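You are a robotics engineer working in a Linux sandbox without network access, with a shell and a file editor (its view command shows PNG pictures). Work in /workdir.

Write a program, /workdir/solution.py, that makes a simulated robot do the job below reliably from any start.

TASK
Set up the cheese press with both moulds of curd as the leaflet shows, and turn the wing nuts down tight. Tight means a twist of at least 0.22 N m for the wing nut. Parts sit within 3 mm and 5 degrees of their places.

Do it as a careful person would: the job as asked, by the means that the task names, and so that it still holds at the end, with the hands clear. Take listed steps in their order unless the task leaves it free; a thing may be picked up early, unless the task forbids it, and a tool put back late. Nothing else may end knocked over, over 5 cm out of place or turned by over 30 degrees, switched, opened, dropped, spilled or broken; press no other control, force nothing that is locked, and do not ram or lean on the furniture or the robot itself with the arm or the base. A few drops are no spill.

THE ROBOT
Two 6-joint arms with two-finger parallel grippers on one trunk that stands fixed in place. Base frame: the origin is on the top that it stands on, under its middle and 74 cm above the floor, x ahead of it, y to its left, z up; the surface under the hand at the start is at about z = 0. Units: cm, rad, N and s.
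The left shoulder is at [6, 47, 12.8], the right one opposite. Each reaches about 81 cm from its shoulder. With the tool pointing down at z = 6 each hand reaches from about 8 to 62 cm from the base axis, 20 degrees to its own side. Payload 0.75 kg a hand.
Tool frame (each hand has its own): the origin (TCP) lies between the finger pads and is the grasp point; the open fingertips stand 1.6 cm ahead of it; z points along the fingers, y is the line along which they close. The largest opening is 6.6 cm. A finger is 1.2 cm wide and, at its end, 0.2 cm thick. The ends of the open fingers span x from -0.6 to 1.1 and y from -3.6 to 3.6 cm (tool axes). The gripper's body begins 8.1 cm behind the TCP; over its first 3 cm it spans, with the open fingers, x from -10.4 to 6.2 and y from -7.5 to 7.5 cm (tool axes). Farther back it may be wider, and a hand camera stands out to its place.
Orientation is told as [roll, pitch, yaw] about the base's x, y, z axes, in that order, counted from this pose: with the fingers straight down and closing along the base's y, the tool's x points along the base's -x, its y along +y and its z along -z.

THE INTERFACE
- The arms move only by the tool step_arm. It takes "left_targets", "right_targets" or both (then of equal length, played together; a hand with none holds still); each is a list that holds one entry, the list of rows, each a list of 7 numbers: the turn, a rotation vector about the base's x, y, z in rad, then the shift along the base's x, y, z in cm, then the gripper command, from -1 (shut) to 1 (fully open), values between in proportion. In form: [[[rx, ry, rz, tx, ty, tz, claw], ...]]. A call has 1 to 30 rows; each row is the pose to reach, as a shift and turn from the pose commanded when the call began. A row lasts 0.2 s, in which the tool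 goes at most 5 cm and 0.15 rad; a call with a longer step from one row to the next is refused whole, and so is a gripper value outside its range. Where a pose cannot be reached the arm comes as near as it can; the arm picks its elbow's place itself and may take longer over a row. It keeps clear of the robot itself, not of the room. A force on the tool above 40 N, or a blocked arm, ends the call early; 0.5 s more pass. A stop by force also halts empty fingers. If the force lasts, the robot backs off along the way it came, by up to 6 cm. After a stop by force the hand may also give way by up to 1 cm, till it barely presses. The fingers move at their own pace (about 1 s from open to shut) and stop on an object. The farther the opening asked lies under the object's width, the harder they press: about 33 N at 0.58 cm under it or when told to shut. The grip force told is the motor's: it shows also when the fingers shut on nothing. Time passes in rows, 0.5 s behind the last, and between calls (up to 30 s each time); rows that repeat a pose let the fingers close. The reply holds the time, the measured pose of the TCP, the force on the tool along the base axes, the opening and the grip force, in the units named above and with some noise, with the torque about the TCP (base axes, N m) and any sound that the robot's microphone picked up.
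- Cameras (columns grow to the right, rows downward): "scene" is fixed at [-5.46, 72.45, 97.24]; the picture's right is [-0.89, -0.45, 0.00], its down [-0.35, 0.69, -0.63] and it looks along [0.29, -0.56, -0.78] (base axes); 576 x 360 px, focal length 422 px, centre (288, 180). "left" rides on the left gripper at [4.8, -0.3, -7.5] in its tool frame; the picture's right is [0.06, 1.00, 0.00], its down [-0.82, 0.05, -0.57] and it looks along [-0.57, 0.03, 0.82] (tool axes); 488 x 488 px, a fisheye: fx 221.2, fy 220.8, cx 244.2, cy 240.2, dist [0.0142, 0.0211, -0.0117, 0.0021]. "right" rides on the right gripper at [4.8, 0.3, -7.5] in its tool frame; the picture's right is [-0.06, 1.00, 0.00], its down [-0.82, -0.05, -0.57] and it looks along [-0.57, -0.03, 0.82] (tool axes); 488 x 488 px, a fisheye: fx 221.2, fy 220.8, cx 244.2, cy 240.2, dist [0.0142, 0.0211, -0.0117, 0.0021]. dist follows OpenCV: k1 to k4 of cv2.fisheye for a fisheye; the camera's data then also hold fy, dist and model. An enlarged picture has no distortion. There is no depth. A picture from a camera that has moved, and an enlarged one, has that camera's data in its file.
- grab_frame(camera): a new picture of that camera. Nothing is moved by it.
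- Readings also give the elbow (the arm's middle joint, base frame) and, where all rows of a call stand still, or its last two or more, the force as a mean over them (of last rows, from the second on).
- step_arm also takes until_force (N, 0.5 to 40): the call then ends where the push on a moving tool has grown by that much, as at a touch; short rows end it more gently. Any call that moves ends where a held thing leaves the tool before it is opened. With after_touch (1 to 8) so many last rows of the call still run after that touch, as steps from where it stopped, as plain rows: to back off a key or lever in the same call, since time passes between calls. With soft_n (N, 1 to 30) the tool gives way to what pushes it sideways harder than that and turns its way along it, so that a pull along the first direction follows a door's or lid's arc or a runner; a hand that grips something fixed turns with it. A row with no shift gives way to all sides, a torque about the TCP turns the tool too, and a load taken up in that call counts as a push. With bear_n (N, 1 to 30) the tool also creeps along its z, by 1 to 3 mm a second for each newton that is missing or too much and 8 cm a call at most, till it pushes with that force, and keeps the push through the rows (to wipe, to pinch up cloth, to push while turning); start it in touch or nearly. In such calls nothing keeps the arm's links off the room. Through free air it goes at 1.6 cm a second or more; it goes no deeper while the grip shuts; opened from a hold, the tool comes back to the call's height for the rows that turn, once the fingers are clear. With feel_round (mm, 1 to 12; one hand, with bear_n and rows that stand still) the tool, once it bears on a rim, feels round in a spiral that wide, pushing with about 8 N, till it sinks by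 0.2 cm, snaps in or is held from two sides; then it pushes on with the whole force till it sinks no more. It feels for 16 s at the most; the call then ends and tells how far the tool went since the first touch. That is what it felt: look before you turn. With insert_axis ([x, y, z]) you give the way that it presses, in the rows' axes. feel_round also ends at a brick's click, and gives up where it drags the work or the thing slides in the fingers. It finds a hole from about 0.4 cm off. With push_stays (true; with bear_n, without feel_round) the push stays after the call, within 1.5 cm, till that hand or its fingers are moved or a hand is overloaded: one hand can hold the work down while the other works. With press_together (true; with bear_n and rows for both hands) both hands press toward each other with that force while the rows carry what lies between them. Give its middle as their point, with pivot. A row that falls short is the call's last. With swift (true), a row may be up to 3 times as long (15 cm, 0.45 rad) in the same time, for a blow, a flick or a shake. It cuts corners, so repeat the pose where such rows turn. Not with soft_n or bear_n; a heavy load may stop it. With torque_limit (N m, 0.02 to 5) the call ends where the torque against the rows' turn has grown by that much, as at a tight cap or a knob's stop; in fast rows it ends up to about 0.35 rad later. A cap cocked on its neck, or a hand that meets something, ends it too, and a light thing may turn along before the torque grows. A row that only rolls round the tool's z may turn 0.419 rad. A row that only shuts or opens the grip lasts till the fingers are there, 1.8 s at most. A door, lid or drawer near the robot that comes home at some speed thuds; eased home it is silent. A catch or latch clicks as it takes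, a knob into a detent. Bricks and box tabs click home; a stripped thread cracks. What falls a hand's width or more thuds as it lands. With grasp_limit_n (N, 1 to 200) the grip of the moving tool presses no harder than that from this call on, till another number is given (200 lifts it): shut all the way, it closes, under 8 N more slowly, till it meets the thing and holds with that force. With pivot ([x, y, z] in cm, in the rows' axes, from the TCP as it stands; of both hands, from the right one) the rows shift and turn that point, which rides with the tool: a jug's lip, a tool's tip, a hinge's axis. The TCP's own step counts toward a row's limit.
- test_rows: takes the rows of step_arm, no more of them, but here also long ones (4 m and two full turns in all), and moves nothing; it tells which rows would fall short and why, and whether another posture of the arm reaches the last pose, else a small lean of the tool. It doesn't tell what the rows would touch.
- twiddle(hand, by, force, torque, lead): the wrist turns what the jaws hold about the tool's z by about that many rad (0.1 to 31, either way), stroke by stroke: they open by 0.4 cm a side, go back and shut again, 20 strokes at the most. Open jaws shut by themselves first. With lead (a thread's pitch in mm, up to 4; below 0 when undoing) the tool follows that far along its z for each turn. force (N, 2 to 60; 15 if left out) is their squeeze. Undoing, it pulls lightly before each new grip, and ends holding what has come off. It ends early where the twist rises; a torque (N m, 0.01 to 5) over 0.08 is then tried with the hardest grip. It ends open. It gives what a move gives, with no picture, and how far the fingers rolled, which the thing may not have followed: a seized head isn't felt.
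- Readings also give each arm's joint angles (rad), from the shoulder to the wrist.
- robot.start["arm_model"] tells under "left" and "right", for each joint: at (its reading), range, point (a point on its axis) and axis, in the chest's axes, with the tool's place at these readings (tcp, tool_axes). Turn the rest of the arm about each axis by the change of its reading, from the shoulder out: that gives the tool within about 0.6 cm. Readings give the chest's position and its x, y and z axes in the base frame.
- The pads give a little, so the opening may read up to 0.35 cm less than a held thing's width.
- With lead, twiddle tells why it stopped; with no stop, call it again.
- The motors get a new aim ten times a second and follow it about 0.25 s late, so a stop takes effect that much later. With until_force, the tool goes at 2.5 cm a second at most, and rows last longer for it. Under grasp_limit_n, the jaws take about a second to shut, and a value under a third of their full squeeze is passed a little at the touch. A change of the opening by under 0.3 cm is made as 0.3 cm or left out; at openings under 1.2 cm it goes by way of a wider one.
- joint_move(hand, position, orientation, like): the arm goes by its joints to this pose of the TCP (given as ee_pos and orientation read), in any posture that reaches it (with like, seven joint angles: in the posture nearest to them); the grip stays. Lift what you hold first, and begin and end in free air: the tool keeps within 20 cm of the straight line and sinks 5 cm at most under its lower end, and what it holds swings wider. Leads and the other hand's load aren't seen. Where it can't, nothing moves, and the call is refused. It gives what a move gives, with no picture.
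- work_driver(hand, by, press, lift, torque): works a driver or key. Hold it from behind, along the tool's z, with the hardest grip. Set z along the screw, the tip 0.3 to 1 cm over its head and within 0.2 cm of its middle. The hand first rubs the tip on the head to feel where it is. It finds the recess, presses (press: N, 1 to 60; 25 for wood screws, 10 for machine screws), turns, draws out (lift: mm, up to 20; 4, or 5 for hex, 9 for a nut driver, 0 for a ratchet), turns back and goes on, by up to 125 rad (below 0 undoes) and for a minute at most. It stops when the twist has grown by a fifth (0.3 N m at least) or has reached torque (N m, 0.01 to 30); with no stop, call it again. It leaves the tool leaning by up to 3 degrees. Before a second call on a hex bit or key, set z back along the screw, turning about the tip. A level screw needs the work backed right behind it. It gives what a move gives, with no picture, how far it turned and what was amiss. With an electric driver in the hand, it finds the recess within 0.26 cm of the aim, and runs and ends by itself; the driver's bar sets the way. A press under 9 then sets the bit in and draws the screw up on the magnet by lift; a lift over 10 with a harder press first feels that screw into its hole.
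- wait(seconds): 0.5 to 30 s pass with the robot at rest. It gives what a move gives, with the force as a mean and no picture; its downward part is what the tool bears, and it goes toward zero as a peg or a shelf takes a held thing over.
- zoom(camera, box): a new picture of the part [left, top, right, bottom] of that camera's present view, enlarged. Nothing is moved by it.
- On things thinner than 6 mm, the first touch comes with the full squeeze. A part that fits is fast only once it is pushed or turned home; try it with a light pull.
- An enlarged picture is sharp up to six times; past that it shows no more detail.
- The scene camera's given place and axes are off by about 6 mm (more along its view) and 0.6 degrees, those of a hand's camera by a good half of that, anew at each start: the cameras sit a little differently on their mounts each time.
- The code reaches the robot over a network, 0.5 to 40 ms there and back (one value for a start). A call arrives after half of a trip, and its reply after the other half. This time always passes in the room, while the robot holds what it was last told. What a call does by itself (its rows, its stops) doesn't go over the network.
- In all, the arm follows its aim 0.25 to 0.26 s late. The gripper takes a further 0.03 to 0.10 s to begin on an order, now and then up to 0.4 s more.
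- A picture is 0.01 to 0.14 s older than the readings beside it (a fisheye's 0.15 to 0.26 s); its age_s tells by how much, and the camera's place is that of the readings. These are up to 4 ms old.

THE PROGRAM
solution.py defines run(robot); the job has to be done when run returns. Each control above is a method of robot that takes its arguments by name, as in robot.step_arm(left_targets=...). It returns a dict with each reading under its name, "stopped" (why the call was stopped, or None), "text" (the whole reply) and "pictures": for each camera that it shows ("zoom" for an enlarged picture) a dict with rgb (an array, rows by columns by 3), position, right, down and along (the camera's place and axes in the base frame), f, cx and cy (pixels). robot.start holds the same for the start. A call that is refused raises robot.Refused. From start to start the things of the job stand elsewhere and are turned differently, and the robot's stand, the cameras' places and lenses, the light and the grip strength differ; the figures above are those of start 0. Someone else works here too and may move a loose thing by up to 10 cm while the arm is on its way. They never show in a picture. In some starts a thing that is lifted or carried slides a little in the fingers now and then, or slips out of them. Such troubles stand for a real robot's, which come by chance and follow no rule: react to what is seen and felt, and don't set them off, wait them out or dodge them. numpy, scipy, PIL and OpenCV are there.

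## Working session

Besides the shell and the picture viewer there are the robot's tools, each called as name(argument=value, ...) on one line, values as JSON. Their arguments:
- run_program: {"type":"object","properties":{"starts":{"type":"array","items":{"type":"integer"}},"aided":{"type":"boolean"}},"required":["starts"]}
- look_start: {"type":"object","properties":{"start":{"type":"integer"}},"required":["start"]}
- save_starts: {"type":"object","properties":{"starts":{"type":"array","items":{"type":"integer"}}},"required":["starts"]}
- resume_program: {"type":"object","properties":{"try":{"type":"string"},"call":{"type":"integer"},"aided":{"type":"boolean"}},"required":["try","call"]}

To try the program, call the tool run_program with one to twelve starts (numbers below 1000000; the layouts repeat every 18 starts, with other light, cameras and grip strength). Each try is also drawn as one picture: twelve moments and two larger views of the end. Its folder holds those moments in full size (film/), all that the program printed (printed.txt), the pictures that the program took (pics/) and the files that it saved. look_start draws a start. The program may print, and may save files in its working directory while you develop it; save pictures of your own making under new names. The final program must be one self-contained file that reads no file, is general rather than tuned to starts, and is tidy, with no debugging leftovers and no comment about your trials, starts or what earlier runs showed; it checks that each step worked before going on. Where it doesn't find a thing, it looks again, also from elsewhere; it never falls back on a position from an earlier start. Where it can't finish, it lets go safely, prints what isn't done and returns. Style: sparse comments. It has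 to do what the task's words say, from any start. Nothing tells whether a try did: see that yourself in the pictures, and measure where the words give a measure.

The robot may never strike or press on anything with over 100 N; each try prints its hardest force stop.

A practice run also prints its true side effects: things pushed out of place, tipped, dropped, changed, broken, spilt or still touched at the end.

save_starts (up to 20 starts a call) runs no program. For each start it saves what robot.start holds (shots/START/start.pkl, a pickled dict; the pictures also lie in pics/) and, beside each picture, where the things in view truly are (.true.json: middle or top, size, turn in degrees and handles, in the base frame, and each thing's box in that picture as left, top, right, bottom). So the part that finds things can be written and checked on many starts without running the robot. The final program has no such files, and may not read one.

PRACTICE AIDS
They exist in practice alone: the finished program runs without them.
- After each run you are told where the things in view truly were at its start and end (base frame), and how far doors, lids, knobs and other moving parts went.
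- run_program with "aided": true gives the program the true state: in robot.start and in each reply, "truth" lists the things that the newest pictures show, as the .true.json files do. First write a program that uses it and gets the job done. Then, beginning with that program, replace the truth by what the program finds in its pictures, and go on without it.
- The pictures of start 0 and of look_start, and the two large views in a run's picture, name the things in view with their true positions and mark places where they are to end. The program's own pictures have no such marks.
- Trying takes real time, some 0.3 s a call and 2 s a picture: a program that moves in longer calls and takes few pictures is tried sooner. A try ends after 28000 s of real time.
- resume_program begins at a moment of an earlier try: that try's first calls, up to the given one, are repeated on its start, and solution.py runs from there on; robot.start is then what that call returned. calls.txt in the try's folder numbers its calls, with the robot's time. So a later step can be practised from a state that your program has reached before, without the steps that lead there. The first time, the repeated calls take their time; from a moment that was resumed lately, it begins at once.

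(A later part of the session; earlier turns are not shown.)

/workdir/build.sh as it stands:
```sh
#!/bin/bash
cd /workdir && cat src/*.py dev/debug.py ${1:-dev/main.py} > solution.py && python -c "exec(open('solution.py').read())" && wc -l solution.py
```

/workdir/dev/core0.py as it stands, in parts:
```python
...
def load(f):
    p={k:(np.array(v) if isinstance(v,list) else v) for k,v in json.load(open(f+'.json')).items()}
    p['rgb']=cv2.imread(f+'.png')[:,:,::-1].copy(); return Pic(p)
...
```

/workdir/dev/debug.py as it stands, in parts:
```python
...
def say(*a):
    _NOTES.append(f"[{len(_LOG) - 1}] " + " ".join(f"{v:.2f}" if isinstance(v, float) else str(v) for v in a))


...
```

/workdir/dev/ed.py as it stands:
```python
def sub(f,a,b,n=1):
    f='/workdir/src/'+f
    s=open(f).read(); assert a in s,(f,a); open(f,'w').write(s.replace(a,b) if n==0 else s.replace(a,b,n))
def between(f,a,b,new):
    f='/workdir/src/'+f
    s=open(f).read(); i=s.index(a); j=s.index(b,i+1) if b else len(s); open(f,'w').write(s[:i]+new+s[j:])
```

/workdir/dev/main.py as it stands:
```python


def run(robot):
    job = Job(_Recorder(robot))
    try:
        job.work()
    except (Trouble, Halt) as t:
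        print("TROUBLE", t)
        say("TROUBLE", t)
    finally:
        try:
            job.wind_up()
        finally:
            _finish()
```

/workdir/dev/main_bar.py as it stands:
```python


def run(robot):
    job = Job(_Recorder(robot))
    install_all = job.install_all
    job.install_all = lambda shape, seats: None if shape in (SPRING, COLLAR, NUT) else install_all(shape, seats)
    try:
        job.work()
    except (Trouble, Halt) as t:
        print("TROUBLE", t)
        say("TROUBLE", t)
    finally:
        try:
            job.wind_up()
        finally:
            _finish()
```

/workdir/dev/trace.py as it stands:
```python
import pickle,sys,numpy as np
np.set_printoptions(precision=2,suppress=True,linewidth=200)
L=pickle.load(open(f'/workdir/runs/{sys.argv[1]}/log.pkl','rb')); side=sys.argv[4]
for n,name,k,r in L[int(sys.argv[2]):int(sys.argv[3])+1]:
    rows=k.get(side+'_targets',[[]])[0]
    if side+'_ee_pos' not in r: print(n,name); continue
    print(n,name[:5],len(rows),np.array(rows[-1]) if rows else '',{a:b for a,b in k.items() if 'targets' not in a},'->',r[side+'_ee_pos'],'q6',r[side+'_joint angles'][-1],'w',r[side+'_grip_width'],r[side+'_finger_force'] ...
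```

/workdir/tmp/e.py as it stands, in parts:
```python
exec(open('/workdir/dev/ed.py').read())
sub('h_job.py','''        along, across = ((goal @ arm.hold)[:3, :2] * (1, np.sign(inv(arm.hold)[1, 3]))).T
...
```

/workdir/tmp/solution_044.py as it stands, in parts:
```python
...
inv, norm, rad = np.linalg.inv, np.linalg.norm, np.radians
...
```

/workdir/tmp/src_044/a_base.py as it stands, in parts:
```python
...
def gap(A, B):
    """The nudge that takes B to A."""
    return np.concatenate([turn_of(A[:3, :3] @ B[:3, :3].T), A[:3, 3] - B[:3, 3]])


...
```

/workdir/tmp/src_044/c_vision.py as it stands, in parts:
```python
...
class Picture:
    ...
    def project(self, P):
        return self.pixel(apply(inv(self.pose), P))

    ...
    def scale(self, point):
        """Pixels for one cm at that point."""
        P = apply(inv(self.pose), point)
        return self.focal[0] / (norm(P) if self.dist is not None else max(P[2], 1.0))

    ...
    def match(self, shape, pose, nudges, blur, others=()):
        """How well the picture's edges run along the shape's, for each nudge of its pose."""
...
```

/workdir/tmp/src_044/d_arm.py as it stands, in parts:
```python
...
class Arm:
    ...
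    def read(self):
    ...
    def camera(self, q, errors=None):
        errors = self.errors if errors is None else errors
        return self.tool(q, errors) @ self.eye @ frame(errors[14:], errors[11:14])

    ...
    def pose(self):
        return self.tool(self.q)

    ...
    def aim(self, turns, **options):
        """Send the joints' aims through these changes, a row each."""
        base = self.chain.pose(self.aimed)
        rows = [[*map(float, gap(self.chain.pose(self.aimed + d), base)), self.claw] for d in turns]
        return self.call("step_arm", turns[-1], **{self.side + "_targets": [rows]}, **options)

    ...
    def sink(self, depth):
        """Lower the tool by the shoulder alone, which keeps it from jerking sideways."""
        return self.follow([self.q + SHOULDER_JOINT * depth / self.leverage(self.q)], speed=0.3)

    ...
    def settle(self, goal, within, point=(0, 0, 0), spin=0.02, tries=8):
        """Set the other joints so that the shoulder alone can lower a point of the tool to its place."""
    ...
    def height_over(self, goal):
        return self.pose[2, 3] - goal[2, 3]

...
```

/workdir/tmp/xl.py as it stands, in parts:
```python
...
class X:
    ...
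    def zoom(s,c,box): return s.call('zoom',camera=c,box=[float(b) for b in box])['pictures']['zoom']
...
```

View /workdir/tmp/m214.png

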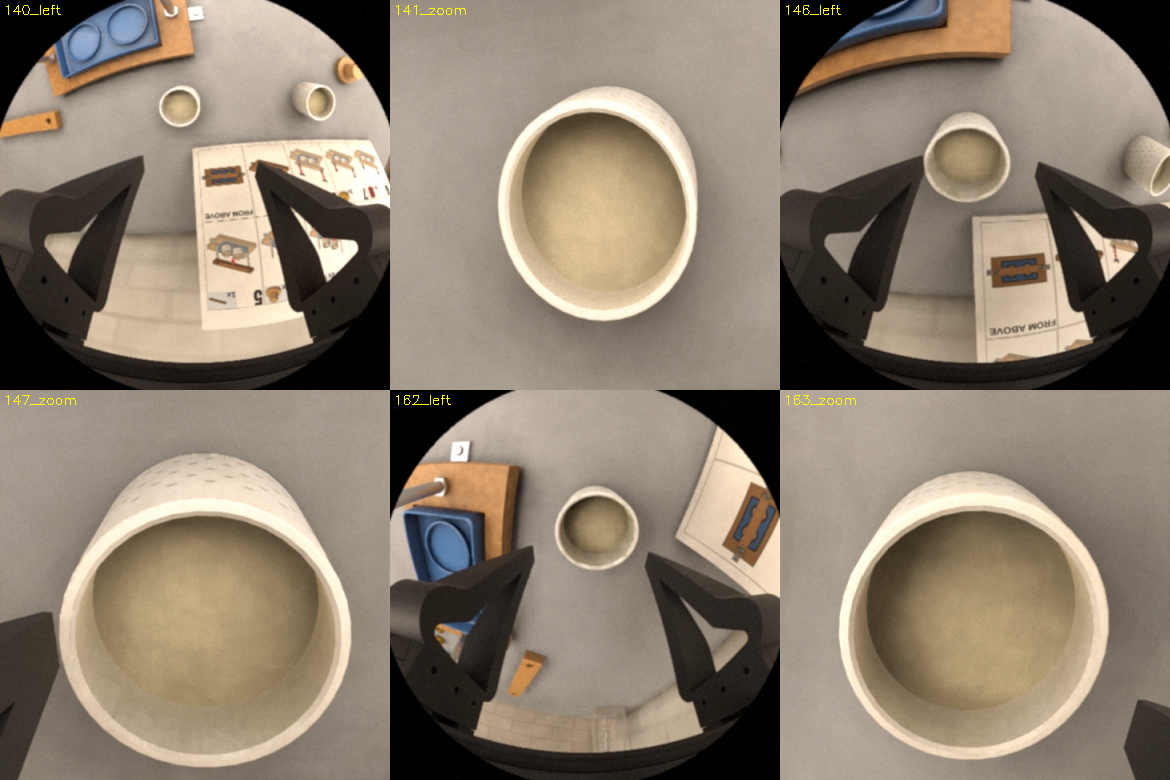

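```bash
cd /workdir; sed 's/(SPRING, COLLAR, NUT)/(FOLLOWER, BAR, SPRING, COLLAR, NUT)/' dev/main_bar.py | sed 's/None if shape/[] if shape/' > dev/main_mould.py; ./build.sh dev/main_mould.py; python - <<'E'
import glob,re,collections
import numpy as np
rows=collections.defaultdict(list)
for f in glob.glob('/workdir/runs/03[0-9]_*/notes.txt')+glob.glob('/workdir/runs/04[0-9]_*/notes.txt'):
    name=None
    for l in open(f):
        m=re.match(r'\[\d+\] plan (.*?) (left|right)',l)
        if m: name=m.group(1)
        m=re.match(r'\[(\d+)\] take \[(.*)\]',l)
        if m:
            v=np.array(m.group(2).split(),float); rows[name].append(v)
            if np.hypot(*v[:2])>0.45 or v[2]>0.4: print(f[14:26],m.group(1),name,v)
for n,v in rows.items(): print(n,len(v))
E
```

```text
2144 solution.py
whey pan 96
mould 109
follower 111
bar 59
spring 109
collar 119
wing nut 136
```

run_program(starts=[214], aided=true)

```text
start 214: the program ran to its end; ended at 267 s after 208 calls; force stops 0; side effects: none; picture: runs/046_start214/film.png
truly, at the start (base frame, cm): whey pan middle [12.6, 18.3, 1.2], turned -77.0 degrees; press bar middle [33.6, -33.1, 1.0], turned -102.0 degrees; cheese mould middle [36.0, 9.0, 2.6], turned -51.0 degrees; follower middle [33.5, 35.9, 2.0], turned -51.0 degrees; press spring middle [20.9, -24.5, 1.5], turned -58.0 degrees; spring collar middle [13.3, -26.9, 0.5], turned -95.0 degrees; cheese mould middle [39.8, 27.1, 2.6], turned -79.0 degrees; follower middle [25.0, 39.4, 2.0], turned -106.0 degrees; press spring middle [21.9, -28.7, 1.5], turned -88.0 degrees; spring collar middle [15.5, -21.4, 0.5], turned -117.0 degrees; wing nut middle [20.9, -40.2, 1.3], turned -78.0 degrees; wing nut middle [13.4,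 -34.0, 1.3], turned -84.0 degrees; leaflet middle [57.8, 26.5, 13.3], turned -90.0 degrees; water jug middle [63.0, -55.0, 10.5], turned -75.0 degrees
truly, at the end (base frame, cm): whey pan middle [24.9, -5.0, 3.0], turned -90.0 degrees; press bar middle [33.6, -33.1, 1.0], turned -102.0 degrees; cheese mould middle [24.9, -1.2, 4.8], turned -6.0 degrees; follower middle [33.5, 35.9, 2.0], turned -51.0 degrees; press spring middle [20.9, -24.5, 1.5], turned -58.0 degrees; spring collar middle [13.3, -26.9, 0.5], turned -95.0 degrees; cheese mould middle [24.8, -8.9, 4.8], turned -124.0 degrees; follower middle [25.0, 39.4, 2.0], turned -106.0 degrees; press spring middle [21.9, -28.7, 1.5], turned -88.0 degrees; spring collar middle [15.5, -21.4, 0.5], turned -117.0 degrees; wing nut middle [20.9, -40.2, 1.3], turned -78.0 degrees; wing nut middle [13.4, -34.0, 1.3], turned -84.0 degrees
Not in place: 1 x bar, 2 x follower, 2 x spring, 2 x collar, 2 x wing nut
```

```bash
cd /workdir; cp tmp/solution_044.py solution.py; grep -n "" runs/046_start214/notes.txt | sed -n '/plan mould/,$p' | cut -c1-200 | head -24; python dev/trace.py 046_start214 120 136 left
```

```text
59:[117] plan mould left 1.44 5.80 lean 0.00 0.00  [36.78  8.69  4.91]
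60:[121] confirm mould [36.44  8.91  2.73] 90.00 0.89 0.83 true [36.0, 9.0, 2.6] y-51 t0
61:[125]   settle 11.46 [ 0.    0.   -0.    0.18 -0.21  0.01] [  0.     0.     0.     0.   -10.75   0.  ]
62:[126]   settle 3.14 [ 0.01  0.01 -0.    0.02 -0.03  0.1 ] [ 0. -0.  0.  0.  0.  0.]
63:[126] take [-0.02  0.03 -0.1 ]
64:[130] hold mould 5.61 0.75 91 [ 0.03  0.05 -0.03] [ 0.02  0.05 -0.07]
65:[135] hold mould 5.61 0.72 92 [0.03 0.54 0.01] [ 0.03 -0.    0.08]
66:[136] seat whey pan 0.77 179 [-0.13  0.31  0.11]
67:[137]  close 0.76 46 [ 0.04 -0.07  0.04]
68:[139]   settle 22.80 [ 0.01  0.   -0.    0.12  0.27 -0.93] [ 0.    0.    0.   -8.25  0.   -1.79]
69:[140]   settle 2.23 [ 0.01  0.01  0.   -0.08  0.19 -0.84] [ 0.    0.    0.    0.    0.   -4.29]
70:[141]   settle 17.15 [ 0.01  0.02  0.01 -0.22  0.1  -0.79] [0.   0.   0.   7.24 0.   2.26]
71:[142]   settle 2.29 [ 0.01  0.01  0.   -0.09  0.11 -0.74] [0.   0.   0.   2.22 0.   3.87]
72:[143]   settle 2.07 [ 0.01  0.01  0.   -0.09  0.11 -0.73] [0.   0.   0.   2.13 0.   2.85]
73:[144]   settle 11.78 [ 0.    0.   -0.    0.1   0.08 -0.68] [ 0.    0.    0.   -4.63 -3.79 -2.22]
74:[145]   settle 9.44 [ 0.01  0.   -0.01  0.09  0.11 -0.67] [ 0.    0.    0.   -4.7  -2.5  -2.34]
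75:[146]   settle 6.50 [ 0.    0.01 -0.   -0.11  0.06 -0.71] [0.   0.   0.   3.96 0.   4.35]
76:[148] entry 0.40 [ 0.33 -0.24  0.45] [ 0.05 -0.15 -0.09] [-0.1  1.8  2.8]
77:[149]   down 0.24 [ 0.12 -0.26 -0.14] -0.14 [-0.9  3.4  7.2] 
78:[152] left w+0(0,-1)t0 c+1(0,-2)t0
79:[158] seat whey pan 0.60 89 [-0.    0.01  0.07]
80:[159] placed mould 0.69 59 [ 0.16 -0.47  0.  ] [ 0.07 -0.17 -0.02] true [25.0, -1.3, 4.8] y-6 t0
81:[163] seat whey pan 0.78 136 [-0.04  0.01  0.09]
82:[164] placed mould 0.53 97 [-0.78  4.23 -0.  ] [-0.35 -0.11 -0.09] true [25.0, -1.3, 4.8] y-6 t0
120 grab_frame
121 zoom
122 step_ 2 [ 0.01  0.01 -0.02 -0.41  0.03 -1.62  1.  ] {} -> [36.94, 9.82, 8.5] q6 0.867 w 6.6 0.1 [1.8, -2.3, 1.3] 
123 step_ 3 [ 0.01  0.01  0.01 -0.24 -0.1  -1.64  1.  ] {} -> [36.88, 9.89, 7.4] q6 0.867 w 6.6 0.1 [0.1, 0.4, 1.7] 
124 step_ 4 [ 0.    0.   -0.   -0.18 -0.12 -1.6   1.  ] {} -> [36.49, 9.83, 5.72] q6 0.867 w 6.6 0.1 [1.1, 0.3, 1.0] 
125 step_ 3 [ 0.   -0.01 -0.    0.1   0.05 -0.9   1.  ] {} -> [36.56, 9.92, 4.73] q6 0.871 w 6.6 0.1 [0.3, -1.9, 0.8] 
126 step_ 2 [-0.01 -0.01 -0.    0.2  -0.25 -0.01  1.  ] {} -> [36.71, 9.74, 4.63] q6 0.869 w 6.6 0.1 [-1.0, 1.0, -0.2] 
127 step_ 3 [ 0.  0.  0.  0.  0.  0. -1.] {'grasp_limit_n': 20} -> [36.74, 9.71, 4.62] q6 0.873 w 5.61 18.0 [-1.5, 2.1, 4.1] 
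128 step_ 3 [-0.01 -0.02  0.    0.05 -0.03  3.3  -1.  ] {} -> [36.47, 10.03, 6.08] q6 0.873 w 5.61 18.2 [-0.1, 0.1, -3.1] 
129 step_ 2 [-0.01 -0.01  0.    0.26 -0.27  0.77 -1.  ] {} -> [36.71, 9.72, 6.74] q6 0.873 w 5.61 18.3 [-0.1, 0.2, -2.2] 
130 zoom
131 step_ 7 [ 0.01  0.01  0.01 -0.14  0.66 11.49 -1.  ] {} -> [36.71, 9.72, 18.65] q6 0.873 w 5.61 18.5 [-0.3, 1.6, -2.9] 
132 step_ 7 [ 0.01  0.01 -0.    6.75  7.25 -0.16 -1.  ] {} -> [43.66, 16.8, 18.86] q6 0.665 w 5.61 17.7 [2.4, -3.3, 0.3] 
133 step_ 13 [ -0.01  -0.03   0.78 -17.91 -17.45  -0.45  -1.  ] {} -> [25.95, -0.06, 19.02] q6 1.937 w 5.61 19.0 [-1.2, 3.3, -1.9] 
134 step_ 6 [ 0.01  0.01 -0.   -0.01 -0.3  -8.91 -1.  ] {} -> [26.0, -0.32, 10.25] q6 1.951 w 5.61 18.1 [0.3, 1.9, 1.0] 
135 zoom
136 grab_frame
```

```bash
cd /workdir; cat > solution.py <<'E'
def run(robot):
    s = robot.start
    print(s["stopped"], s["left_ee_pos"], s["left_orientation"], s["left_wrist_force"], s["left_joint angles"])
E
python - <<'E'
import json
for n in ('140_left','141_zoom','142_zoom','146_left','147_zoom','162_left','163_zoom'):
    d=json.load(open(f'/workdir/runs/044_start214/pics/{n}.json')); print(n,{k:v for k,v in d.items() if k in('position','along','age_s','f','cx','cy')})
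E
```

```text
140_left {'position': [36.35, 8.83, 28.98], 'along': [0.5522, -0.0376, -0.8329], 'f': 221.2, 'cx': 244.2, 'cy': 240.2, 'age_s': 0.214}
141_zoom {'position': [36.39, 8.79, 29.09], 'along': [0.5574, -0.0433, -0.8291], 'f': 981.2, 'cx': 346.8, 'cy': 791.7, 'age_s': 0.218}
142_zoom {'position': [36.42, 8.88, 28.98], 'along': [0.5541, -0.0388, -0.8315], 'f': 981.2, 'cx': 342.3, 'cy': 794.5, 'age_s': 0.221}
146_left {'position': [35.6, 5.41, 16.61], 'along': [0.5617, 0.038, -0.8264], 'f': 221.2, 'cx': 244.2, 'cy': 240.2, 'age_s': 0.211}
147_zoom {'position': [35.55, 5.44, 16.52], 'along': [0.5604, 0.04, -0.8273], 'f': 727.6, 'cx': 288.4, 'cy': 435.1, 'age_s': 0.195}
162_left {'position': [39.55, 8.77, 16.95], 'along': [0.1007, -0.5202, -0.848], 'f': 221.2, 'cx': 244.2, 'cy': 240.2, 'age_s': 0.205}
163_zoom {'position': [39.55, 8.77, 16.95], 'along': [0.1007, -0.5202, -0.848], 'f': 675.9, 'cx': 194.5, 'cy': 509.0, 'age_s': 0.212}
```

resume_program(try="044_start214", call=123)

```text
start 214: the program ran to its end; ended at 171 s after 0 calls; force stops 0; side effects: none; picture: runs/047_start214/film.png
truly, at the start (base frame, cm): whey pan middle [12.6, 18.3, 1.2], turned -77.0 degrees; press bar middle [33.6, -33.1, 1.0], turned -102.0 degrees; cheese mould middle [36.0, 9.0, 2.6], turned -51.0 degrees; follower middle [33.5, 35.9, 2.0], turned -51.0 degrees; press spring middle [20.9, -24.5, 1.5], turned -58.0 degrees; spring collar middle [13.3, -26.9, 0.5], turned -95.0 degrees; cheese mould middle [39.8, 27.1, 2.6], turned -79.0 degrees; follower middle [25.0, 39.4, 2.0], turned -106.0 degrees; press spring middle [21.9, -28.7, 1.5], turned -88.0 degrees; spring collar middle [15.5, -21.4, 0.5], turned -117.0 degrees; wing nut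 middle [20.9, -40.2, 1.3], turned -78.0 degrees; wing nut middle [13.4, -34.0, 1.3], turned -84.0 degrees; leaflet middle [57.8, 26.5, 13.3], turned -90.0 degrees; water jug middle [63.0, -55.0, 10.5], turned -75.0 degrees
truly, at the end (base frame, cm): whey pan middle [24.9, -5.0, 3.0], turned -90.0 degrees; press bar middle [33.6, -33.1, 1.0], turned -102.0 degrees; cheese mould middle [39.7, 4.9, 2.6], turned -51.0 degrees; follower middle [33.5, 35.9, 2.0], turned -51.0 degrees; press spring middle [20.9, -24.5, 1.5], turned -58.0 degrees; spring collar middle [13.3, -26.9, 0.5], turned -95.0 degrees; cheese mould middle [39.8, 27.1, 2.6], turned -79.0 degrees; follower middle [25.0, 39.4, 2.0], turned -106.0 degrees; press spring middle [21.9, -28.7, 1.5], turned -88.0 degrees; spring collar middle [15.5, -21.4, 0.5], turned -117.0 degrees; wing nut middle [20.9, -40.2, 1.3], turned -78.0 degrees; wing nut middle [13.4, -34.0, 1.3], turned -84.0 degrees; leaflet middle [57.8, 26.5, 13.3], turned -90.0 degrees
None [40.24, 5.83, 8.99] [0.058, 0.022, -0.073] [-3.2, 4.3, -0.6] [0.885, 0.747, 0.0, 0.887, -0.023, 1.566, 0.812]
```

resume_program(try="044_start214", call=125)

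```text
start 214: the program ran to its end; ended at 173 s after 0 calls; force stops 0; side effects: none; picture: runs/048_start214/film.png
truly, at the start (base frame, cm): whey pan middle [12.6, 18.3, 1.2], turned -77.0 degrees; press bar middle [33.6, -33.1, 1.0], turned -102.0 degrees; cheese mould middle [36.0, 9.0, 2.6], turned -51.0 degrees; follower middle [33.5, 35.9, 2.0], turned -51.0 degrees; press spring middle [20.9, -24.5, 1.5], turned -58.0 degrees; spring collar middle [13.3, -26.9, 0.5], turned -95.0 degrees; cheese mould middle [39.8, 27.1, 2.6], turned -79.0 degrees; follower middle [25.0, 39.4, 2.0], turned -106.0 degrees; press spring middle [21.9, -28.7, 1.5], turned -88.0 degrees; spring collar middle [15.5, -21.4, 0.5], turned -117.0 degrees; wing nut middle [20.9, -40.2, 1.3], turned -78.0 degrees; wing nut middle [13.4, -34.0, 1.3], turned -84.0 degrees; leaflet middle [57.8, 26.5, 13.3], turned -90.0 degrees; water jug middle [63.0, -55.0, 10.5], turned -75.0 degrees
truly, at the end (base frame, cm): whey pan middle [24.9, -5.0, 3.0], turned -90.0 degrees; press bar middle [33.6, -33.1, 1.0], turned -102.0 degrees; cheese mould middle [39.7, 4.9, 2.6], turned -51.0 degrees; follower middle [33.5, 35.9, 2.0], turned -51.0 degrees; press spring middle [20.9, -24.5, 1.5], turned -58.0 degrees; spring collar middle [13.3, -26.9, 0.5], turned -95.0 degrees; cheese mould middle [39.8, 27.1, 2.6], turned -79.0 degrees; follower middle [25.0, 39.4, 2.0], turned -106.0 degrees; press spring middle [21.9, -28.7, 1.5], turned -88.0 degrees; spring collar middle [15.5, -21.4, 0.5], turned -117.0 degrees; wing nut middle [20.9, -40.2, 1.3], turned -78.0 degrees; wing nut middle [13.4, -34.0, 1.3], turned -84.0 degrees; leaflet middle [57.8, 26.5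, 13.3], turned -90.0 degrees
None [41.13, 4.74, 7.31] [0.047, 0.009, -0.082] [-0.4, 0.8, 0.6] [0.887, 0.81, 0.0, 0.824, -0.026, 1.548, 0.805]
```

resume_program(try="044_start214", call=126)

```text
start 214: the program ran to its end; ended at 174 s after 0 calls; force stops 0; side effects: cheese mould1 is still touched; picture: runs/049_start214/film.png
truly, at the start (base frame, cm): whey pan middle [12.6, 18.3, 1.2], turned -77.0 degrees; press bar middle [33.6, -33.1, 1.0], turned -102.0 degrees; cheese mould middle [36.0, 9.0, 2.6], turned -51.0 degrees; follower middle [33.5, 35.9, 2.0], turned -51.0 degrees; press spring middle [20.9, -24.5, 1.5], turned -58.0 degrees; spring collar middle [13.3, -26.9, 0.5], turned -95.0 degrees; cheese mould middle [39.8, 27.1, 2.6], turned -79.0 degrees; follower middle [25.0, 39.4, 2.0], turned -106.0 degrees; press spring middle [21.9, -28.7, 1.5], turned -88.0 degrees; spring collar middle [15.5, -21.4, 0.5], turned -117.0 degrees; wing nut middle [20.9, -40.2, 1.3], turned -78.0 degrees; wing nut middle [13.4, -34.0, 1.3], turned -84.0 degrees; leaflet middle [57.8, 26.5, 13.3], turned -90.0 degrees; water jug middle [63.0, -55.0, 10.5], turned -75.0 degrees
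truly, at the end (base frame, cm): whey pan middle [24.9, -5.0, 3.0], turned -90.0 degrees; press bar middle [33.6, -33.1, 1.0], turned -102.0 degrees; cheese mould middle [39.7, 4.9, 2.6], turned -51.0 degrees; follower middle [33.5, 35.9, 2.0], turned -51.0 degrees; press spring middle [20.9, -24.5, 1.5], turned -58.0 degrees; spring collar middle [13.3, -26.9, 0.5], turned -95.0 degrees; cheese mould middle [39.8, 27.1, 2.6], turned -79.0 degrees; follower middle [25.0, 39.4, 2.0], turned -106.0 degrees; press spring middle [21.9, -28.7, 1.5], turned -88.0 degrees; spring collar middle [15.5, -21.4, 0.5], turned -117.0 degrees; wing nut middle [20.9, -40.2, 1.3], turned -78.0 degrees; wing nut middle [13.4, -34.0, 1.3], turned -84.0 degrees; leaflet middle [57.8, 26.5, 13.3], turned -90.0 degrees
None [41.02, 4.8, 6.79] [0.04, 0.007, -0.082] [2.7, -3.8, 8.2] [0.887, 0.799, 0.0, 0.862, -0.023, 1.515, 0.805]
```

```bash
cd /workdir; cp tmp/solution_044.py solution.py
```

```text
(no output)
```

```bash
cd /workdir; cmp solution.py tmp/solution_044.py && echo restored; python - <<'E'
import pickle,glob,numpy as np,json
np.set_printoptions(precision=3,suppress=True,linewidth=200)
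D=[];H=[]
for d in sorted(glob.glob('runs/043_start*')+glob.glob('runs/046_start*')+glob.glob('runs/038_start*')):
    L=pickle.load(open(d+'/log.pkl','rb')); own=[]
    for a,b in zip(L,L[1:]):
        if a[1] in('grab_frame','zoom') and b[1] in('grab_frame','zoom') and a[2]['camera']==b[2]['camera']:
            p,q=(list(e[3]['pictures'].values())[0] for e in (a,b))
            own.append((np.linalg.norm(np.subtract(p['position'],q['position'])),np.degrees(np.linalg.norm(np.subtract(p['along'],q['along']))),b[0]))
    own=np.array(own); D.append(own)
    print(d[5:],len(own),np.percentile(own[:,0],(50,90,100)),np.percentile(own[:,1],(50,90,100)),own[own[:,0].argmax(),2])
for n in ('135_left','137_left','138_zoom','132_left','133_left','134_zoom','127_left','128_left','129_zoom','204_left','205_left','206_zoom','216_left','217_zoom','275_left','276_zoom'):
    try: d=json.load(open(f'/workdir/runs/044_start214/pics/{n}.json')); print(n,d['position'],d['along'])
    except Exception: pass
E
grep -n "def take" -A 28 src/h_job.py | head -40
```

```text
restored
038_start179 60 [0.    0.01  0.057] [0.006 0.015 0.084] 125.0
038_start180 63 [0.    0.01  0.014] [0.006 0.013 0.021] 662.0
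038_start181 60 [0.    0.01  0.024] [0.006 0.01  0.024] 533.0
038_start182 59 [0.    0.011 0.041] [0.    0.014 0.041] 346.0
038_start183 63 [0.   0.01 0.03] [0.006 0.013 0.047] 114.0
038_start184 59 [0.    0.017 0.08 ] [0.006 0.05  0.143] 198.0
038_start185 59 [0.    0.011 0.032] [0.006 0.011 0.087] 119.0
038_start186 63 [0.    0.014 0.036] [0.006 0.013 0.029] 168.0
038_start187 64 [0.    0.014 0.022] [0.006 0.014 0.083] 204.0
038_start188 118 [0.    0.062 0.238] [0.    0.048 0.196] 288.0
038_start189 60 [0.    0.015 0.04 ] [0.006 0.018 0.147] 90.0
038_start190 75 [0.    0.014 0.121] [0.006 0.034 0.153] 124.0
043_start186 68 [0.    0.014 0.128] [0.006 0.014 0.125] 128.0
043_start189 63 [0.    0.01  0.044] [0.006 0.016 0.178] 46.0
043_start201 61 [0.    0.014 0.071] [0.006 0.017 0.06 ] 55.0
043_start203 63 [0.    0.01  0.014] [0.006 0.013 0.024] 157.0
043_start204 62 [0.    0.014 0.032] [0.006 0.016 0.16 ] 679.0
043_start205 58 [0.    0.014 0.041] [0.006 0.013 0.042] 46.0
043_start206 60 [0.    0.014 0.033] [0.006 0.013 0.024] 165.0
043_start207 71 [0.    0.017 0.104] [0.006 0.026 0.225] 168.0
043_start208 66 [0.    0.01  0.022] [0.006 0.012 0.052] 159.0
043_start209 59 [0.    0.014 0.036] [0.006 0.012 0.044] 53.0
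043_start210 62 [0.    0.014 0.024] [0.006 0.016 0.069] 109.0
043_start211 61 [0.    0.022 0.052] [0.006 0.024 0.078] 218.0
046_start214 31 [0.    0.01  0.014] [0.006 0.013 0.033] 59.0
137_left [32.16, 9.54, 17.01] [0.5647, 0.0643, -0.8229]
138_zoom [32.16, 9.55, 17.01] [0.5648, 0.0642, -0.8228]
132_left [22.81, -3.28, 21.87] [0.5806, 0.0661, -0.8115]
133_left [22.81, -3.28, 21.87] [0.5806, 0.0661, -0.8115]
134_zoom [22.81, -3.28, 21.88] [0.5806, 0.0661, -0.8115]
127_left [26.28, -0.96, 22.32] [-0.3055, -0.4371, -0.8459]
128_left [26.28, -0.96, 22.32] [-0.3055, -0.4371, -0.8459]
129_zoom [26.29, -0.96, 22.32] [-0.3055, -0.4371, -0.8459]
204_left [29.92, 14.35, 22.78] [-0.3286, -0.4349, -0.8384]
205_left [29.92, 14.35, 22.78] [-0.3289, -0.4348, -0.8383]
206_zoom [29.93, 14.34, 22.78] [-0.3299, -0.4341, -0.8383]
216_left [34.4, 30.58, 15.88] [0.5984, -0.3092, -0.739]
217_zoom [34.41, 30.57, 15.87] [0.5984, -0.3093, -0.739]
275_left [20.56, 40.58, 16.8] [0.5515, -0.117, -0.8259]
276_zoom [20.56, 40.58, 16.8] [0.5515, -0.117, -0.826]
96:    def take(self, part, chosen):
97-        arm, grip = chosen.arm, chosen.grip
98-        depth = depth_round(part.shape, part.pose, chosen.take, arm.width)
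99-        arm.move(shifted(chosen.take, UP * (depth + 1.5)), speed=1.5)
100-        for z in np.linspace(depth + 0.6, 1.2, int(depth / 1.2) + 1):
101-            arm.move(shifted(chosen.take, UP * z), speed=0.6)
102-        arm.poise(chosen.take, 0.45)
103-        arm.settle(chosen.take, 0.08, tries=3)
104-        for _ in range(3):
105-            if arm.height_over(chosen.take) > 0.08:
106-                arm.sink(arm.height_over(chosen.take))
107-        miss = gap(arm.pose, chosen.take)[3:]
108-        say("take", miss)  #D
109-        if norm(miss[:2]) > 0.45 or miss[2] > 0.4:
110-            self.shunned.append((arm, chosen.take))
111-            arm.relax()
112-            arm.rise(depth + 2)
113-            raise Trouble(f"the fingers did not get round the {part.shape.name}")
114-        hold = inv(arm.pose) @ chosen.take @ chosen.hold
115-        hold[1, 3] = chosen.hold[1, 3]
116-        arm.grip(0, grip.force)
117-        arm.load, arm.grasp, arm.hold, part.pose = part, grip, hold, None
118-        self.lift_clear(arm)
119-        self.feel_load(arm)
120-
121-    def feel_load(self, arm):
122-        """See how the part lies in the fingers now."""
123-        shape = arm.load.shape
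124-        if not arm.holds():
```

```bash
cd /workdir; python - <<'E'
import glob,re,collections
import numpy as np
rows=collections.defaultdict(list)
for f in glob.glob('/workdir/runs/03[0-9]_*/notes.txt')+glob.glob('/workdir/runs/04[0-9]_*/notes.txt'):
    name=None
    for l in open(f):
        m=re.match(r'\[\d+\] plan (.*?) (left|right)',l)
        if m: name=m.group(1)
        m=re.match(r'\[(\d+)\]   settle \S+ \[(.*?)\]',l)
        if m and name:
            rows[name].append(-np.array(m.group(2).split(),float)[5]); name=None
for n,v in rows.items(): print(n,len(v),np.percentile(v,(0,50,95,99,100)).round(2))
E
grep -n "def look" -A 22 src/d_arm.py | head -30; grep -n "class Picture" -A 22 src/c_vision.py
```

```text
whey pan 97 [-0.34  0.29  0.46  0.52  0.55]
mould 111 [-0.01  0.27  0.41  0.44  0.44]
follower 111 [0.01 0.29 0.44 0.47 0.47]
bar 59 [-0.23  0.17  0.45  0.53  0.55]
spring 109 [-0.21  0.28  0.45  0.52  0.65]
collar 119 [-0.23  0.31  0.61  0.7   0.88]
wing nut 136 [-0.52  0.3   0.43  0.48  0.5 ]
224:    def look(self, at=None, span=None):
225-        """A picture of the hand's camera, or an enlarged one of span cm round a point."""
226-        if at is None:
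227-            data = self.rig.robot.grab_frame(camera=self.side)["pictures"][self.side]
228-        else:
229-            lens = self.rig.lenses[self.side]
230-            lens.pose = self.camera(self.q)
231-            half, size = np.clip(span * lens.scale(at) / 2, 41, 115), np.array(lens.rgb.shape[1::-1])
232-            middle = np.clip(lens.project(at), half, size - half)
233-            box = [*map(float, middle - half), *map(float, middle + half)]
234-            data = self.rig.robot.zoom(camera=self.side, box=box)["pictures"]["zoom"]
235-        picture = Picture(data)
236-        picture.arm, picture.width = self, self.width
237-        picture.q = self.chain.solve(picture.told @ inv(self.eye), self.q)
238-        if picture.q is None:
239-            picture.q = self.q
240-        return self.locate(picture)
241-
242:    def look_at(self, shape, pose):
243-        near = 2 * shape.radius * self.rig.lenses[self.side].focal[0] / norm(pose[:3, 3] - self.camera(self.q)[:3, 3]) > 230
244-        return self.look() if near and shape.radius > 4 else self.look(apply(pose, shape.middle), 2 * shape.radius + 2)
245-
246-    def locate(self, picture):
247-        picture.pose, picture.tool = self.camera(picture.q), self.tool(picture.q)
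248-        picture.blockers = [(picture.tool, fingers(round(picture.width, 1)) + [RAIL])]
249-        return picture
250-
251-
252-class Rig:
253-    """The robot, and the fit of both arms' errors and the press's place to all that the cameras saw."""
5:class Picture:
6-    def __init__(self, data):
7-        self.rgb = cv2.GaussianBlur(data["rgb"].astype(np.float32), (0, 0), 0.6)
8-        self.focal = np.array([data["f"], data.get("fy", data["f"])])
9-        self.centre = np.array([data["cx"], data["cy"]])
10-        self.dist = data.get("dist")
11-        axes = np.column_stack([data["right"], data["down"], data["along"]])
12-        self.told = frame(data["position"], turn_of(axes))
13-        self.pose = self.told
14-        self.blockers = []
15-        self.tensors = {}
16-
17-    def pixel(self, P):
18-        """Where points in the camera's own frame show."""
19-        if self.dist is None:
20-            return P[..., :2] / np.maximum(P[..., 2:], 1e-3) * self.focal + self.centre
21-        r = norm(P[..., :2], axis=-1, keepdims=True) + 1e-9
22-        t = np.arctan2(r, P[..., 2:])
23-        return P[..., :2] / r * t * np.polyval([*self.dist[::-1], 1], t * t) * self.focal + self.centre
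24-
25-    def project(self, P):
26-        return self.pixel(apply(inv(self.pose), P))
27-
```

```bash
cd /workdir; python - <<'E'
exec(open('/workdir/dev/ed.py').read())
between('d_arm.py','    def look(self, at=None, span=None):','        picture.arm, picture.width = self, self.width','''    def shoot(self, at, span):
        if at is None:
            return Picture(self.rig.robot.grab_frame(camera=self.side)["pictures"][self.side])
        lens = self.rig.lenses[self.side]
        lens.pose = self.camera(self.q)
        half, size = np.clip(span * lens.scale(at) / 2, 41, 115), np.array(lens.rgb.shape[1::-1])
        middle = np.clip(lens.project(at), half, size - half)
        box = [*map(float, middle - half), *map(float, middle + half)]
        return Picture(self.rig.robot.zoom(camera=self.side, box=box)["pictures"]["zoom"])

    def look(self, at=None, span=None):
        """A picture of the hand's camera with the arm at rest, or an enlarged one of span cm round a point."""
        picture = self.shoot(at, span)
        for _ in range(2):
            if norm(gap(picture.told, self.chain.pose(self.q) @ self.eye)[3:]) > 0.06:
                say("moving", gap(picture.told, self.chain.pose(self.q) @ self.eye)[3:])  #D
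                self.aim([np.zeros(6)] * 2)
                picture = self.shoot(at, span)
''')
sub('h_job.py','''        arm.settle(chosen.take, 0.08, tries=3)
        for _ in range(3):
            if arm.height_over(chosen.take) > 0.08:
                arm.sink(arm.height_over(chosen.take))
''','''        if arm.height_over(chosen.take) < 1.1:
            arm.settle(chosen.take, 0.08, tries=3)
        for _ in range(3):
            if 0.08 < arm.height_over(chosen.take) < 1.1:
                arm.sink(arm.height_over(chosen.take))
''')
E
./build.sh
```

```text
2149 solution.py
```

run_program(starts=[224,225,226,227,228,232], aided=true)

```text
start 224: the program ran to its end; ended at 1410 s after 1080 calls; force stops 0; side effects: none; picture: runs/050_start224/film.png
truly, at the start (base frame, cm): whey pan middle [9.0, 25.9, 1.2], turned -116.0 degrees; press bar middle [31.2, -32.0, 1.0], turned -69.0 degrees; cheese mould middle [25.6, 20.0, 2.6], turned -79.0 degrees; follower middle [30.3, 38.5, 2.0], turned -116.0 degrees; press spring middle [2.6, -14.7, 1.5], turned -123.0 degrees; spring collar middle [6.7, -22.7, 0.5], turned -120.0 degrees; cheese mould middle [29.3, 29.1, 2.6], turned -113.0 degrees; follower middle [22.3, 43.8, 2.0], turned -87.0 degrees; press spring middle [29.9, -15.6, 1.5], turned -55.0 degrees; spring collar middle [15.2, -29.1, 0.5], turned -100.0 degrees; wing nut middle [4.9, -33.4, 1.3], turned -71.0 degrees; wing nut middle [18.3, -36.4, 1.3], turned -74.0 degrees; leaflet middle [47.9, 35.5, 13.3], turned -88.0 degrees; water jug middle [58.0, -50.0, 10.5], turned -75.0 degrees
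truly, at the end (base frame, cm): whey pan middle [20.0, 0.1, 3.0], turned -90.0 degrees; press bar middle [20.0, 0.0, 10.2], turned -90.0 degrees; cheese mould middle [20.0, -3.9, 4.8], turned -139.0 degrees; follower middle [20.0, 3.9, 7.2], turned -145.0 degrees; press spring middle [20.0, -10.7, 12.7], turned 146.0 degrees; spring collar middle [19.9, -10.8, 14.8], turned -144.0 degrees; cheese mould middle [20.0, 3.9, 4.8], turned -6.0 degrees; follower middle [19.9, -3.9, 7.2], turned -148.0 degrees; press spring middle [19.9, 10.7, 12.7], turned -158.0 degrees; spring collar middle [20.0, 10.8, 14.8], turned -147.0 degrees; wing nut middle [20.0, 10.8, 16.5], turned -43.0 degrees; wing nut middle [20.0, -10.8, 16.5], turned 152.0 degrees; leaflet middle [47.9, 35.5, 13.3], turned -88.0 degrees; water jug middle [58.0, -50.0, 10.5], turned -75.0 degrees
The press is set up and both wing nuts are tight.

start 225: the program ran to its end; ended at 1878 s after 1430 calls; force stops 0; side effects: none; picture: runs/050_start225/film.png
truly, at the start (base frame, cm): whey pan middle [7.5, 19.4, 1.2], turned -87.0 degrees; press bar middle [35.5, -25.9, 1.0], turned -95.0 degrees; cheese mould middle [28.7, 21.1, 2.6], turned -118.0 degrees; follower middle [31.9, 36.3, 2.0], turned -67.0 degrees; press spring middle [19.2, -20.6, 1.5], turned -84.0 degrees; spring collar middle [17.0, -29.7, 0.5], turned -88.0 degrees; cheese mould middle [22.0, 32.2, 2.6], turned -61.0 degrees; follower middle [29.9, 45.5, 2.0], turned -102.0 degrees; press spring middle [23.0, -25.3, 1.5], turned -95.0 degrees; spring collar middle [12.0, -24.6, 0.5], turned -59.0 degrees; wing nut middle [12.5, -31.7, 1.3], turned -101.0 degrees; wing nut middle [23.1, -36.7, 1.3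], turned -45.0 degrees; water jug middle [63.0, -50.0, 10.5], turned -75.0 degrees; leaflet middle [52.0, 23.9, 13.3], turned -82.0 degrees
truly, at the end (base frame, cm): whey pan middle [24.9, 0.1, 3.0], turned -90.0 degrees; press bar middle [25.0, 0.0, 10.2], turned -90.0 degrees; cheese mould middle [24.9, -3.8, 4.8], turned -73.0 degrees; follower middle [24.9, -3.8, 7.2], turned -92.0 degrees; press spring middle [25.0, -10.7, 12.7], turned -121.0 degrees; spring collar middle [25.0, 10.9, 14.8], turned -40.0 degrees; cheese mould middle [25.0, 3.9, 4.8], turned 45.0 degrees; follower middle [24.9, 3.8, 7.2], turned -147.0 degrees; press spring middle [25.0, 10.9, 12.7], turned 143.0 degrees; spring collar middle [25.0, -10.8, 14.8], turned 176.0 degrees; wing nut middle [25.0, 10.8, 16.5], turned -178.0 degrees; wing nut middle [25.0, -10.8, 16.5], turned 122.0 degrees; leaflet middle [52.0, 23.9, 13.3], turned -82.0 degrees
The press is set up and both wing nuts are tight.

start 226: the program ran to its end; ended at 1129 s after 964 calls; force stops 0; side effects: none; picture: runs/050_start226/film.png
truly, at the start (base frame, cm): whey pan middle [9.1, 22.4, 1.2], turned -110.0 degrees; press bar middle [38.9, -16.5, 1.0], turned -117.0 degrees; cheese mould middle [23.7, 19.5, 2.6], turned -123.0 degrees; follower middle [27.8, 42.1, 2.0], turned -68.0 degrees; press spring middle [13.9, -23.7, 1.5], turned -51.0 degrees; spring collar middle [25.4, -27.5, 0.5], turned -75.0 degrees; cheese mould middle [30.2, 29.5, 2.6], turned -64.0 degrees; follower middle [16.6, 37.9, 2.0], turned -97.0 degrees; press spring middle [26.0, -19.4, 1.5], turned -88.0 degrees; spring collar middle [18.0, -28.6, 0.5], turned -70.0 degrees; wing nut middle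 [8.6, -31.9, 1.3], turned -101.0 degrees; wing nut middle [17.8, -39.0, 1.3], turned -115.0 degrees; leaflet middle [50.0, 36.9, 13.3], turned -97.0 degrees; water jug middle [58.0, -50.0, 10.5], turned -75.0 degrees
truly, at the end (base frame, cm): whey pan middle [20.1, 0.0, 3.0], turned -90.0 degrees; press bar middle [20.0, 0.0, 10.2], turned -90.0 degrees; cheese mould middle [20.1, 3.9, 4.8], turned -35.0 degrees; follower middle [20.0, -3.9, 7.2], turned -128.0 degrees; press spring middle [20.0, -10.7, 12.7], turned -107.0 degrees; cheese mould middle [20.0, -3.9, 4.8], turned -79.0 degrees; follower middle [20.1, 3.8, 7.2], turned -98.0 degrees; press spring middle [20.0, 10.7, 12.7], turned -84.0 degrees; spring collar middle [20.0, -10.8, 14.8], turned -88.0 degrees; wing nut middle [8.6, -31.9, 1.3], turned -101.0 degrees; wing nut middle [17.8, -39.0, 1.3], turned -115.0 degrees; leaflet middle [50.0, 36.9, 13.3], turned -97.0 degrees; water jug middle [58.0, -50.0, 10.5], turned -75.0 degrees
TROUBLE not found: collar
Not in place: 1 x collar, 2 x wing nut

start 227: the program ran to its end; ended at 1260 s after 826 calls; force stops 0; side effects: none; picture: runs/050_start227/film.png
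truly, at the start (base frame, cm): whey pan middle [15.2, 26.2, 1.2], turned -123.0 degrees; press bar middle [47.0, -21.6, 1.0], turned -118.0 degrees; cheese mould middle [37.3, 31.7, 2.6], turned -96.0 degrees; follower middle [37.5, 52.4, 2.0], turned -99.0 degrees; press spring middle [34.1, -15.9, 1.5], turned -103.0 degrees; spring collar middle [12.4, -7.9, 0.5], turned -118.0 degrees; cheese mould middle [36.2, 41.5, 2.6], turned -99.0 degrees; follower middle [26.6, 50.0, 2.0], turned -99.0 degrees; press spring middle [23.5, -8.1, 1.5], turned -58.0 degrees; spring collar middle [28.4, -18.5, 0.5], turned -81.0 degrees; wing nut middle [22.9, -25.0, 1.3], turned -60.0 degrees; wing nut middle [18.6, -16.2, 1.3], turned -68.0 degrees; leaflet middle [54.7, 50.9, 13.3], turned -95.0 degrees
truly, at the end (base frame, cm): whey pan middle [29.9, 10.1, 3.0], turned -90.0 degrees; press bar middle [30.0, 10.0, 10.2], turned -90.0 degrees; cheese mould middle [29.9, 6.2, 4.8], turned -70.0 degrees; follower middle [30.1, 13.9, 7.2], turned -68.0 degrees; press spring middle [29.9, -0.8, 12.7], turned -86.0 degrees; spring collar middle [30.0, 20.8, 14.8], turned -87.0 degrees; cheese mould middle [30.0, 13.9, 4.8], turned -9.0 degrees; follower middle [30.0, 6.2, 7.2], turned -177.0 degrees; press spring middle [30.0, 20.8, 12.7], turned -127.0 degrees; spring collar middle [30.0, -0.7, 14.8], turned -78.0 degrees; wing nut middle [30.0, -0.8, 16.5], turned 62.0 degrees; wing nut middle [30.0, 20.8, 16.5], turned -12.0 degrees; leaflet middle [54.7, 50.9, 13.3], turned -95.0 degrees
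The press is set up and both wing nuts are tight.

start 228: the program ran to its end; ended at 1409 s after 1003 calls; force stops 0; side effects: none; picture: runs/050_start228/film.png
truly, at the start (base frame, cm): whey pan middle [18.3, 20.4, 1.2], turned -122.0 degrees; press bar middle [40.9, -29.3, 1.0], turned -94.0 degrees; cheese mould middle [35.4, 21.3, 2.6], turned -68.0 degrees; follower middle [36.7, 39.9, 2.0], turned -98.0 degrees; press spring middle [11.8, -14.0, 1.5], turned -70.0 degrees; spring collar middle [11.5, -20.3, 0.5], turned -72.0 degrees; cheese mould middle [36.2, 31.6, 2.6], turned -99.0 degrees; follower middle [20.7, 39.6, 2.0], turned -60.0 degrees; press spring middle [23.4, -22.9, 1.5], turned -63.0 degrees; spring collar middle [22.7, -27.6, 0.5], turned -81.0 degrees; wing nut middle [10.1, -32.8, 1.3], turned -100.0 degrees; wing nut middle [24.7, -37.2, 1.3], turned -56.0 degrees; leaflet middle [56.7, 19.7, 13.3], turned -91.0 degrees; water jug middle [68.0, -50.0, 10.5], turned -75.0 degrees
truly, at the end (base frame, cm): whey pan middle [29.9, 0.1, 3.0], turned -90.0 degrees; press bar middle [30.0, 0.0, 10.2], turned -90.0 degrees; cheese mould middle [29.9, -3.9, 4.8], turned -67.0 degrees; follower middle [29.9, -4.0, 7.2], turned -127.0 degrees; press spring middle [30.0, 10.7, 12.7], turned -41.0 degrees; spring collar middle [30.0, -10.8, 14.8], turned -101.0 degrees; cheese mould middle [29.9, 3.9, 4.8], turned 21.0 degrees; follower middle [29.9, 3.9, 7.2], turned 15.0 degrees; press spring middle [30.0, -10.8, 12.7], turned -109.0 degrees; spring collar middle [30.1, 10.8, 14.8], turned -62.0 degrees; wing nut middle [30.0, 10.8, 16.5], turned 153.0 degrees; wing nut middle [30.0, -10.8, 16.5],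 turned 108.0 degrees
The press is set up and both wing nuts are tight.

start 232: the program ran to its end; ended at 1299 s after 884 calls; force stops 0; side effects: none; picture: runs/050_start232/film.png
truly, at the start (base frame, cm): whey pan middle [12.6, 18.3, 1.2], turned -77.0 degrees; press bar middle [33.6, -33.1, 1.0], turned -102.0 degrees; cheese mould middle [36.0, 9.0, 2.6], turned -51.0 degrees; follower middle [33.5, 35.9, 2.0], turned -51.0 degrees; press spring middle [20.9, -24.5, 1.5], turned -58.0 degrees; spring collar middle [13.3, -26.9, 0.5], turned -95.0 degrees; cheese mould middle [39.8, 27.1, 2.6], turned -79.0 degrees; follower middle [25.0, 39.4, 2.0], turned -106.0 degrees; press spring middle [21.9, -28.7, 1.5], turned -88.0 degrees; spring collar middle [15.5, -21.4, 0.5], turned -117.0 degrees; wing nut middle [20.9, -40.2, 1.3], turned -78.0 degrees; wing nut middle [13.4, -34.0, 1.3], turned -84.0 degrees; leaflet middle [57.8, 26.5, 13.3], turned -90.0 degrees; water jug middle [63.0, -55.0, 10.5], turned -75.0 degrees
truly, at the end (base frame, cm): whey pan middle [24.9, -4.9, 3.0], turned -90.0 degrees; press bar middle [25.0, -5.0, 10.2], turned -90.0 degrees; cheese mould middle [24.9, -1.1, 4.8], turned -4.0 degrees; follower middle [24.9, -8.8, 7.2], turned -107.0 degrees; press spring middle [25.0, 5.7, 12.7], turned -50.0 degrees; spring collar middle [25.0, -15.8, 14.8], turned -133.0 degrees; cheese mould middle [24.9, -8.9, 4.8], turned -123.0 degrees; follower middle [24.9, -1.2, 7.2], turned -47.0 degrees; press spring middle [24.9, -15.8, 12.7], turned -154.0 degrees; spring collar middle [25.0, 5.8, 14.8], turned 35.0 degrees; wing nut middle [25.0, -15.8, 16.5], turned 66.0 degrees; wing nut middle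 [25.0, 5.8, 16.5], turned -29.0 degrees
The press is set up and both wing nuts are tight.
```

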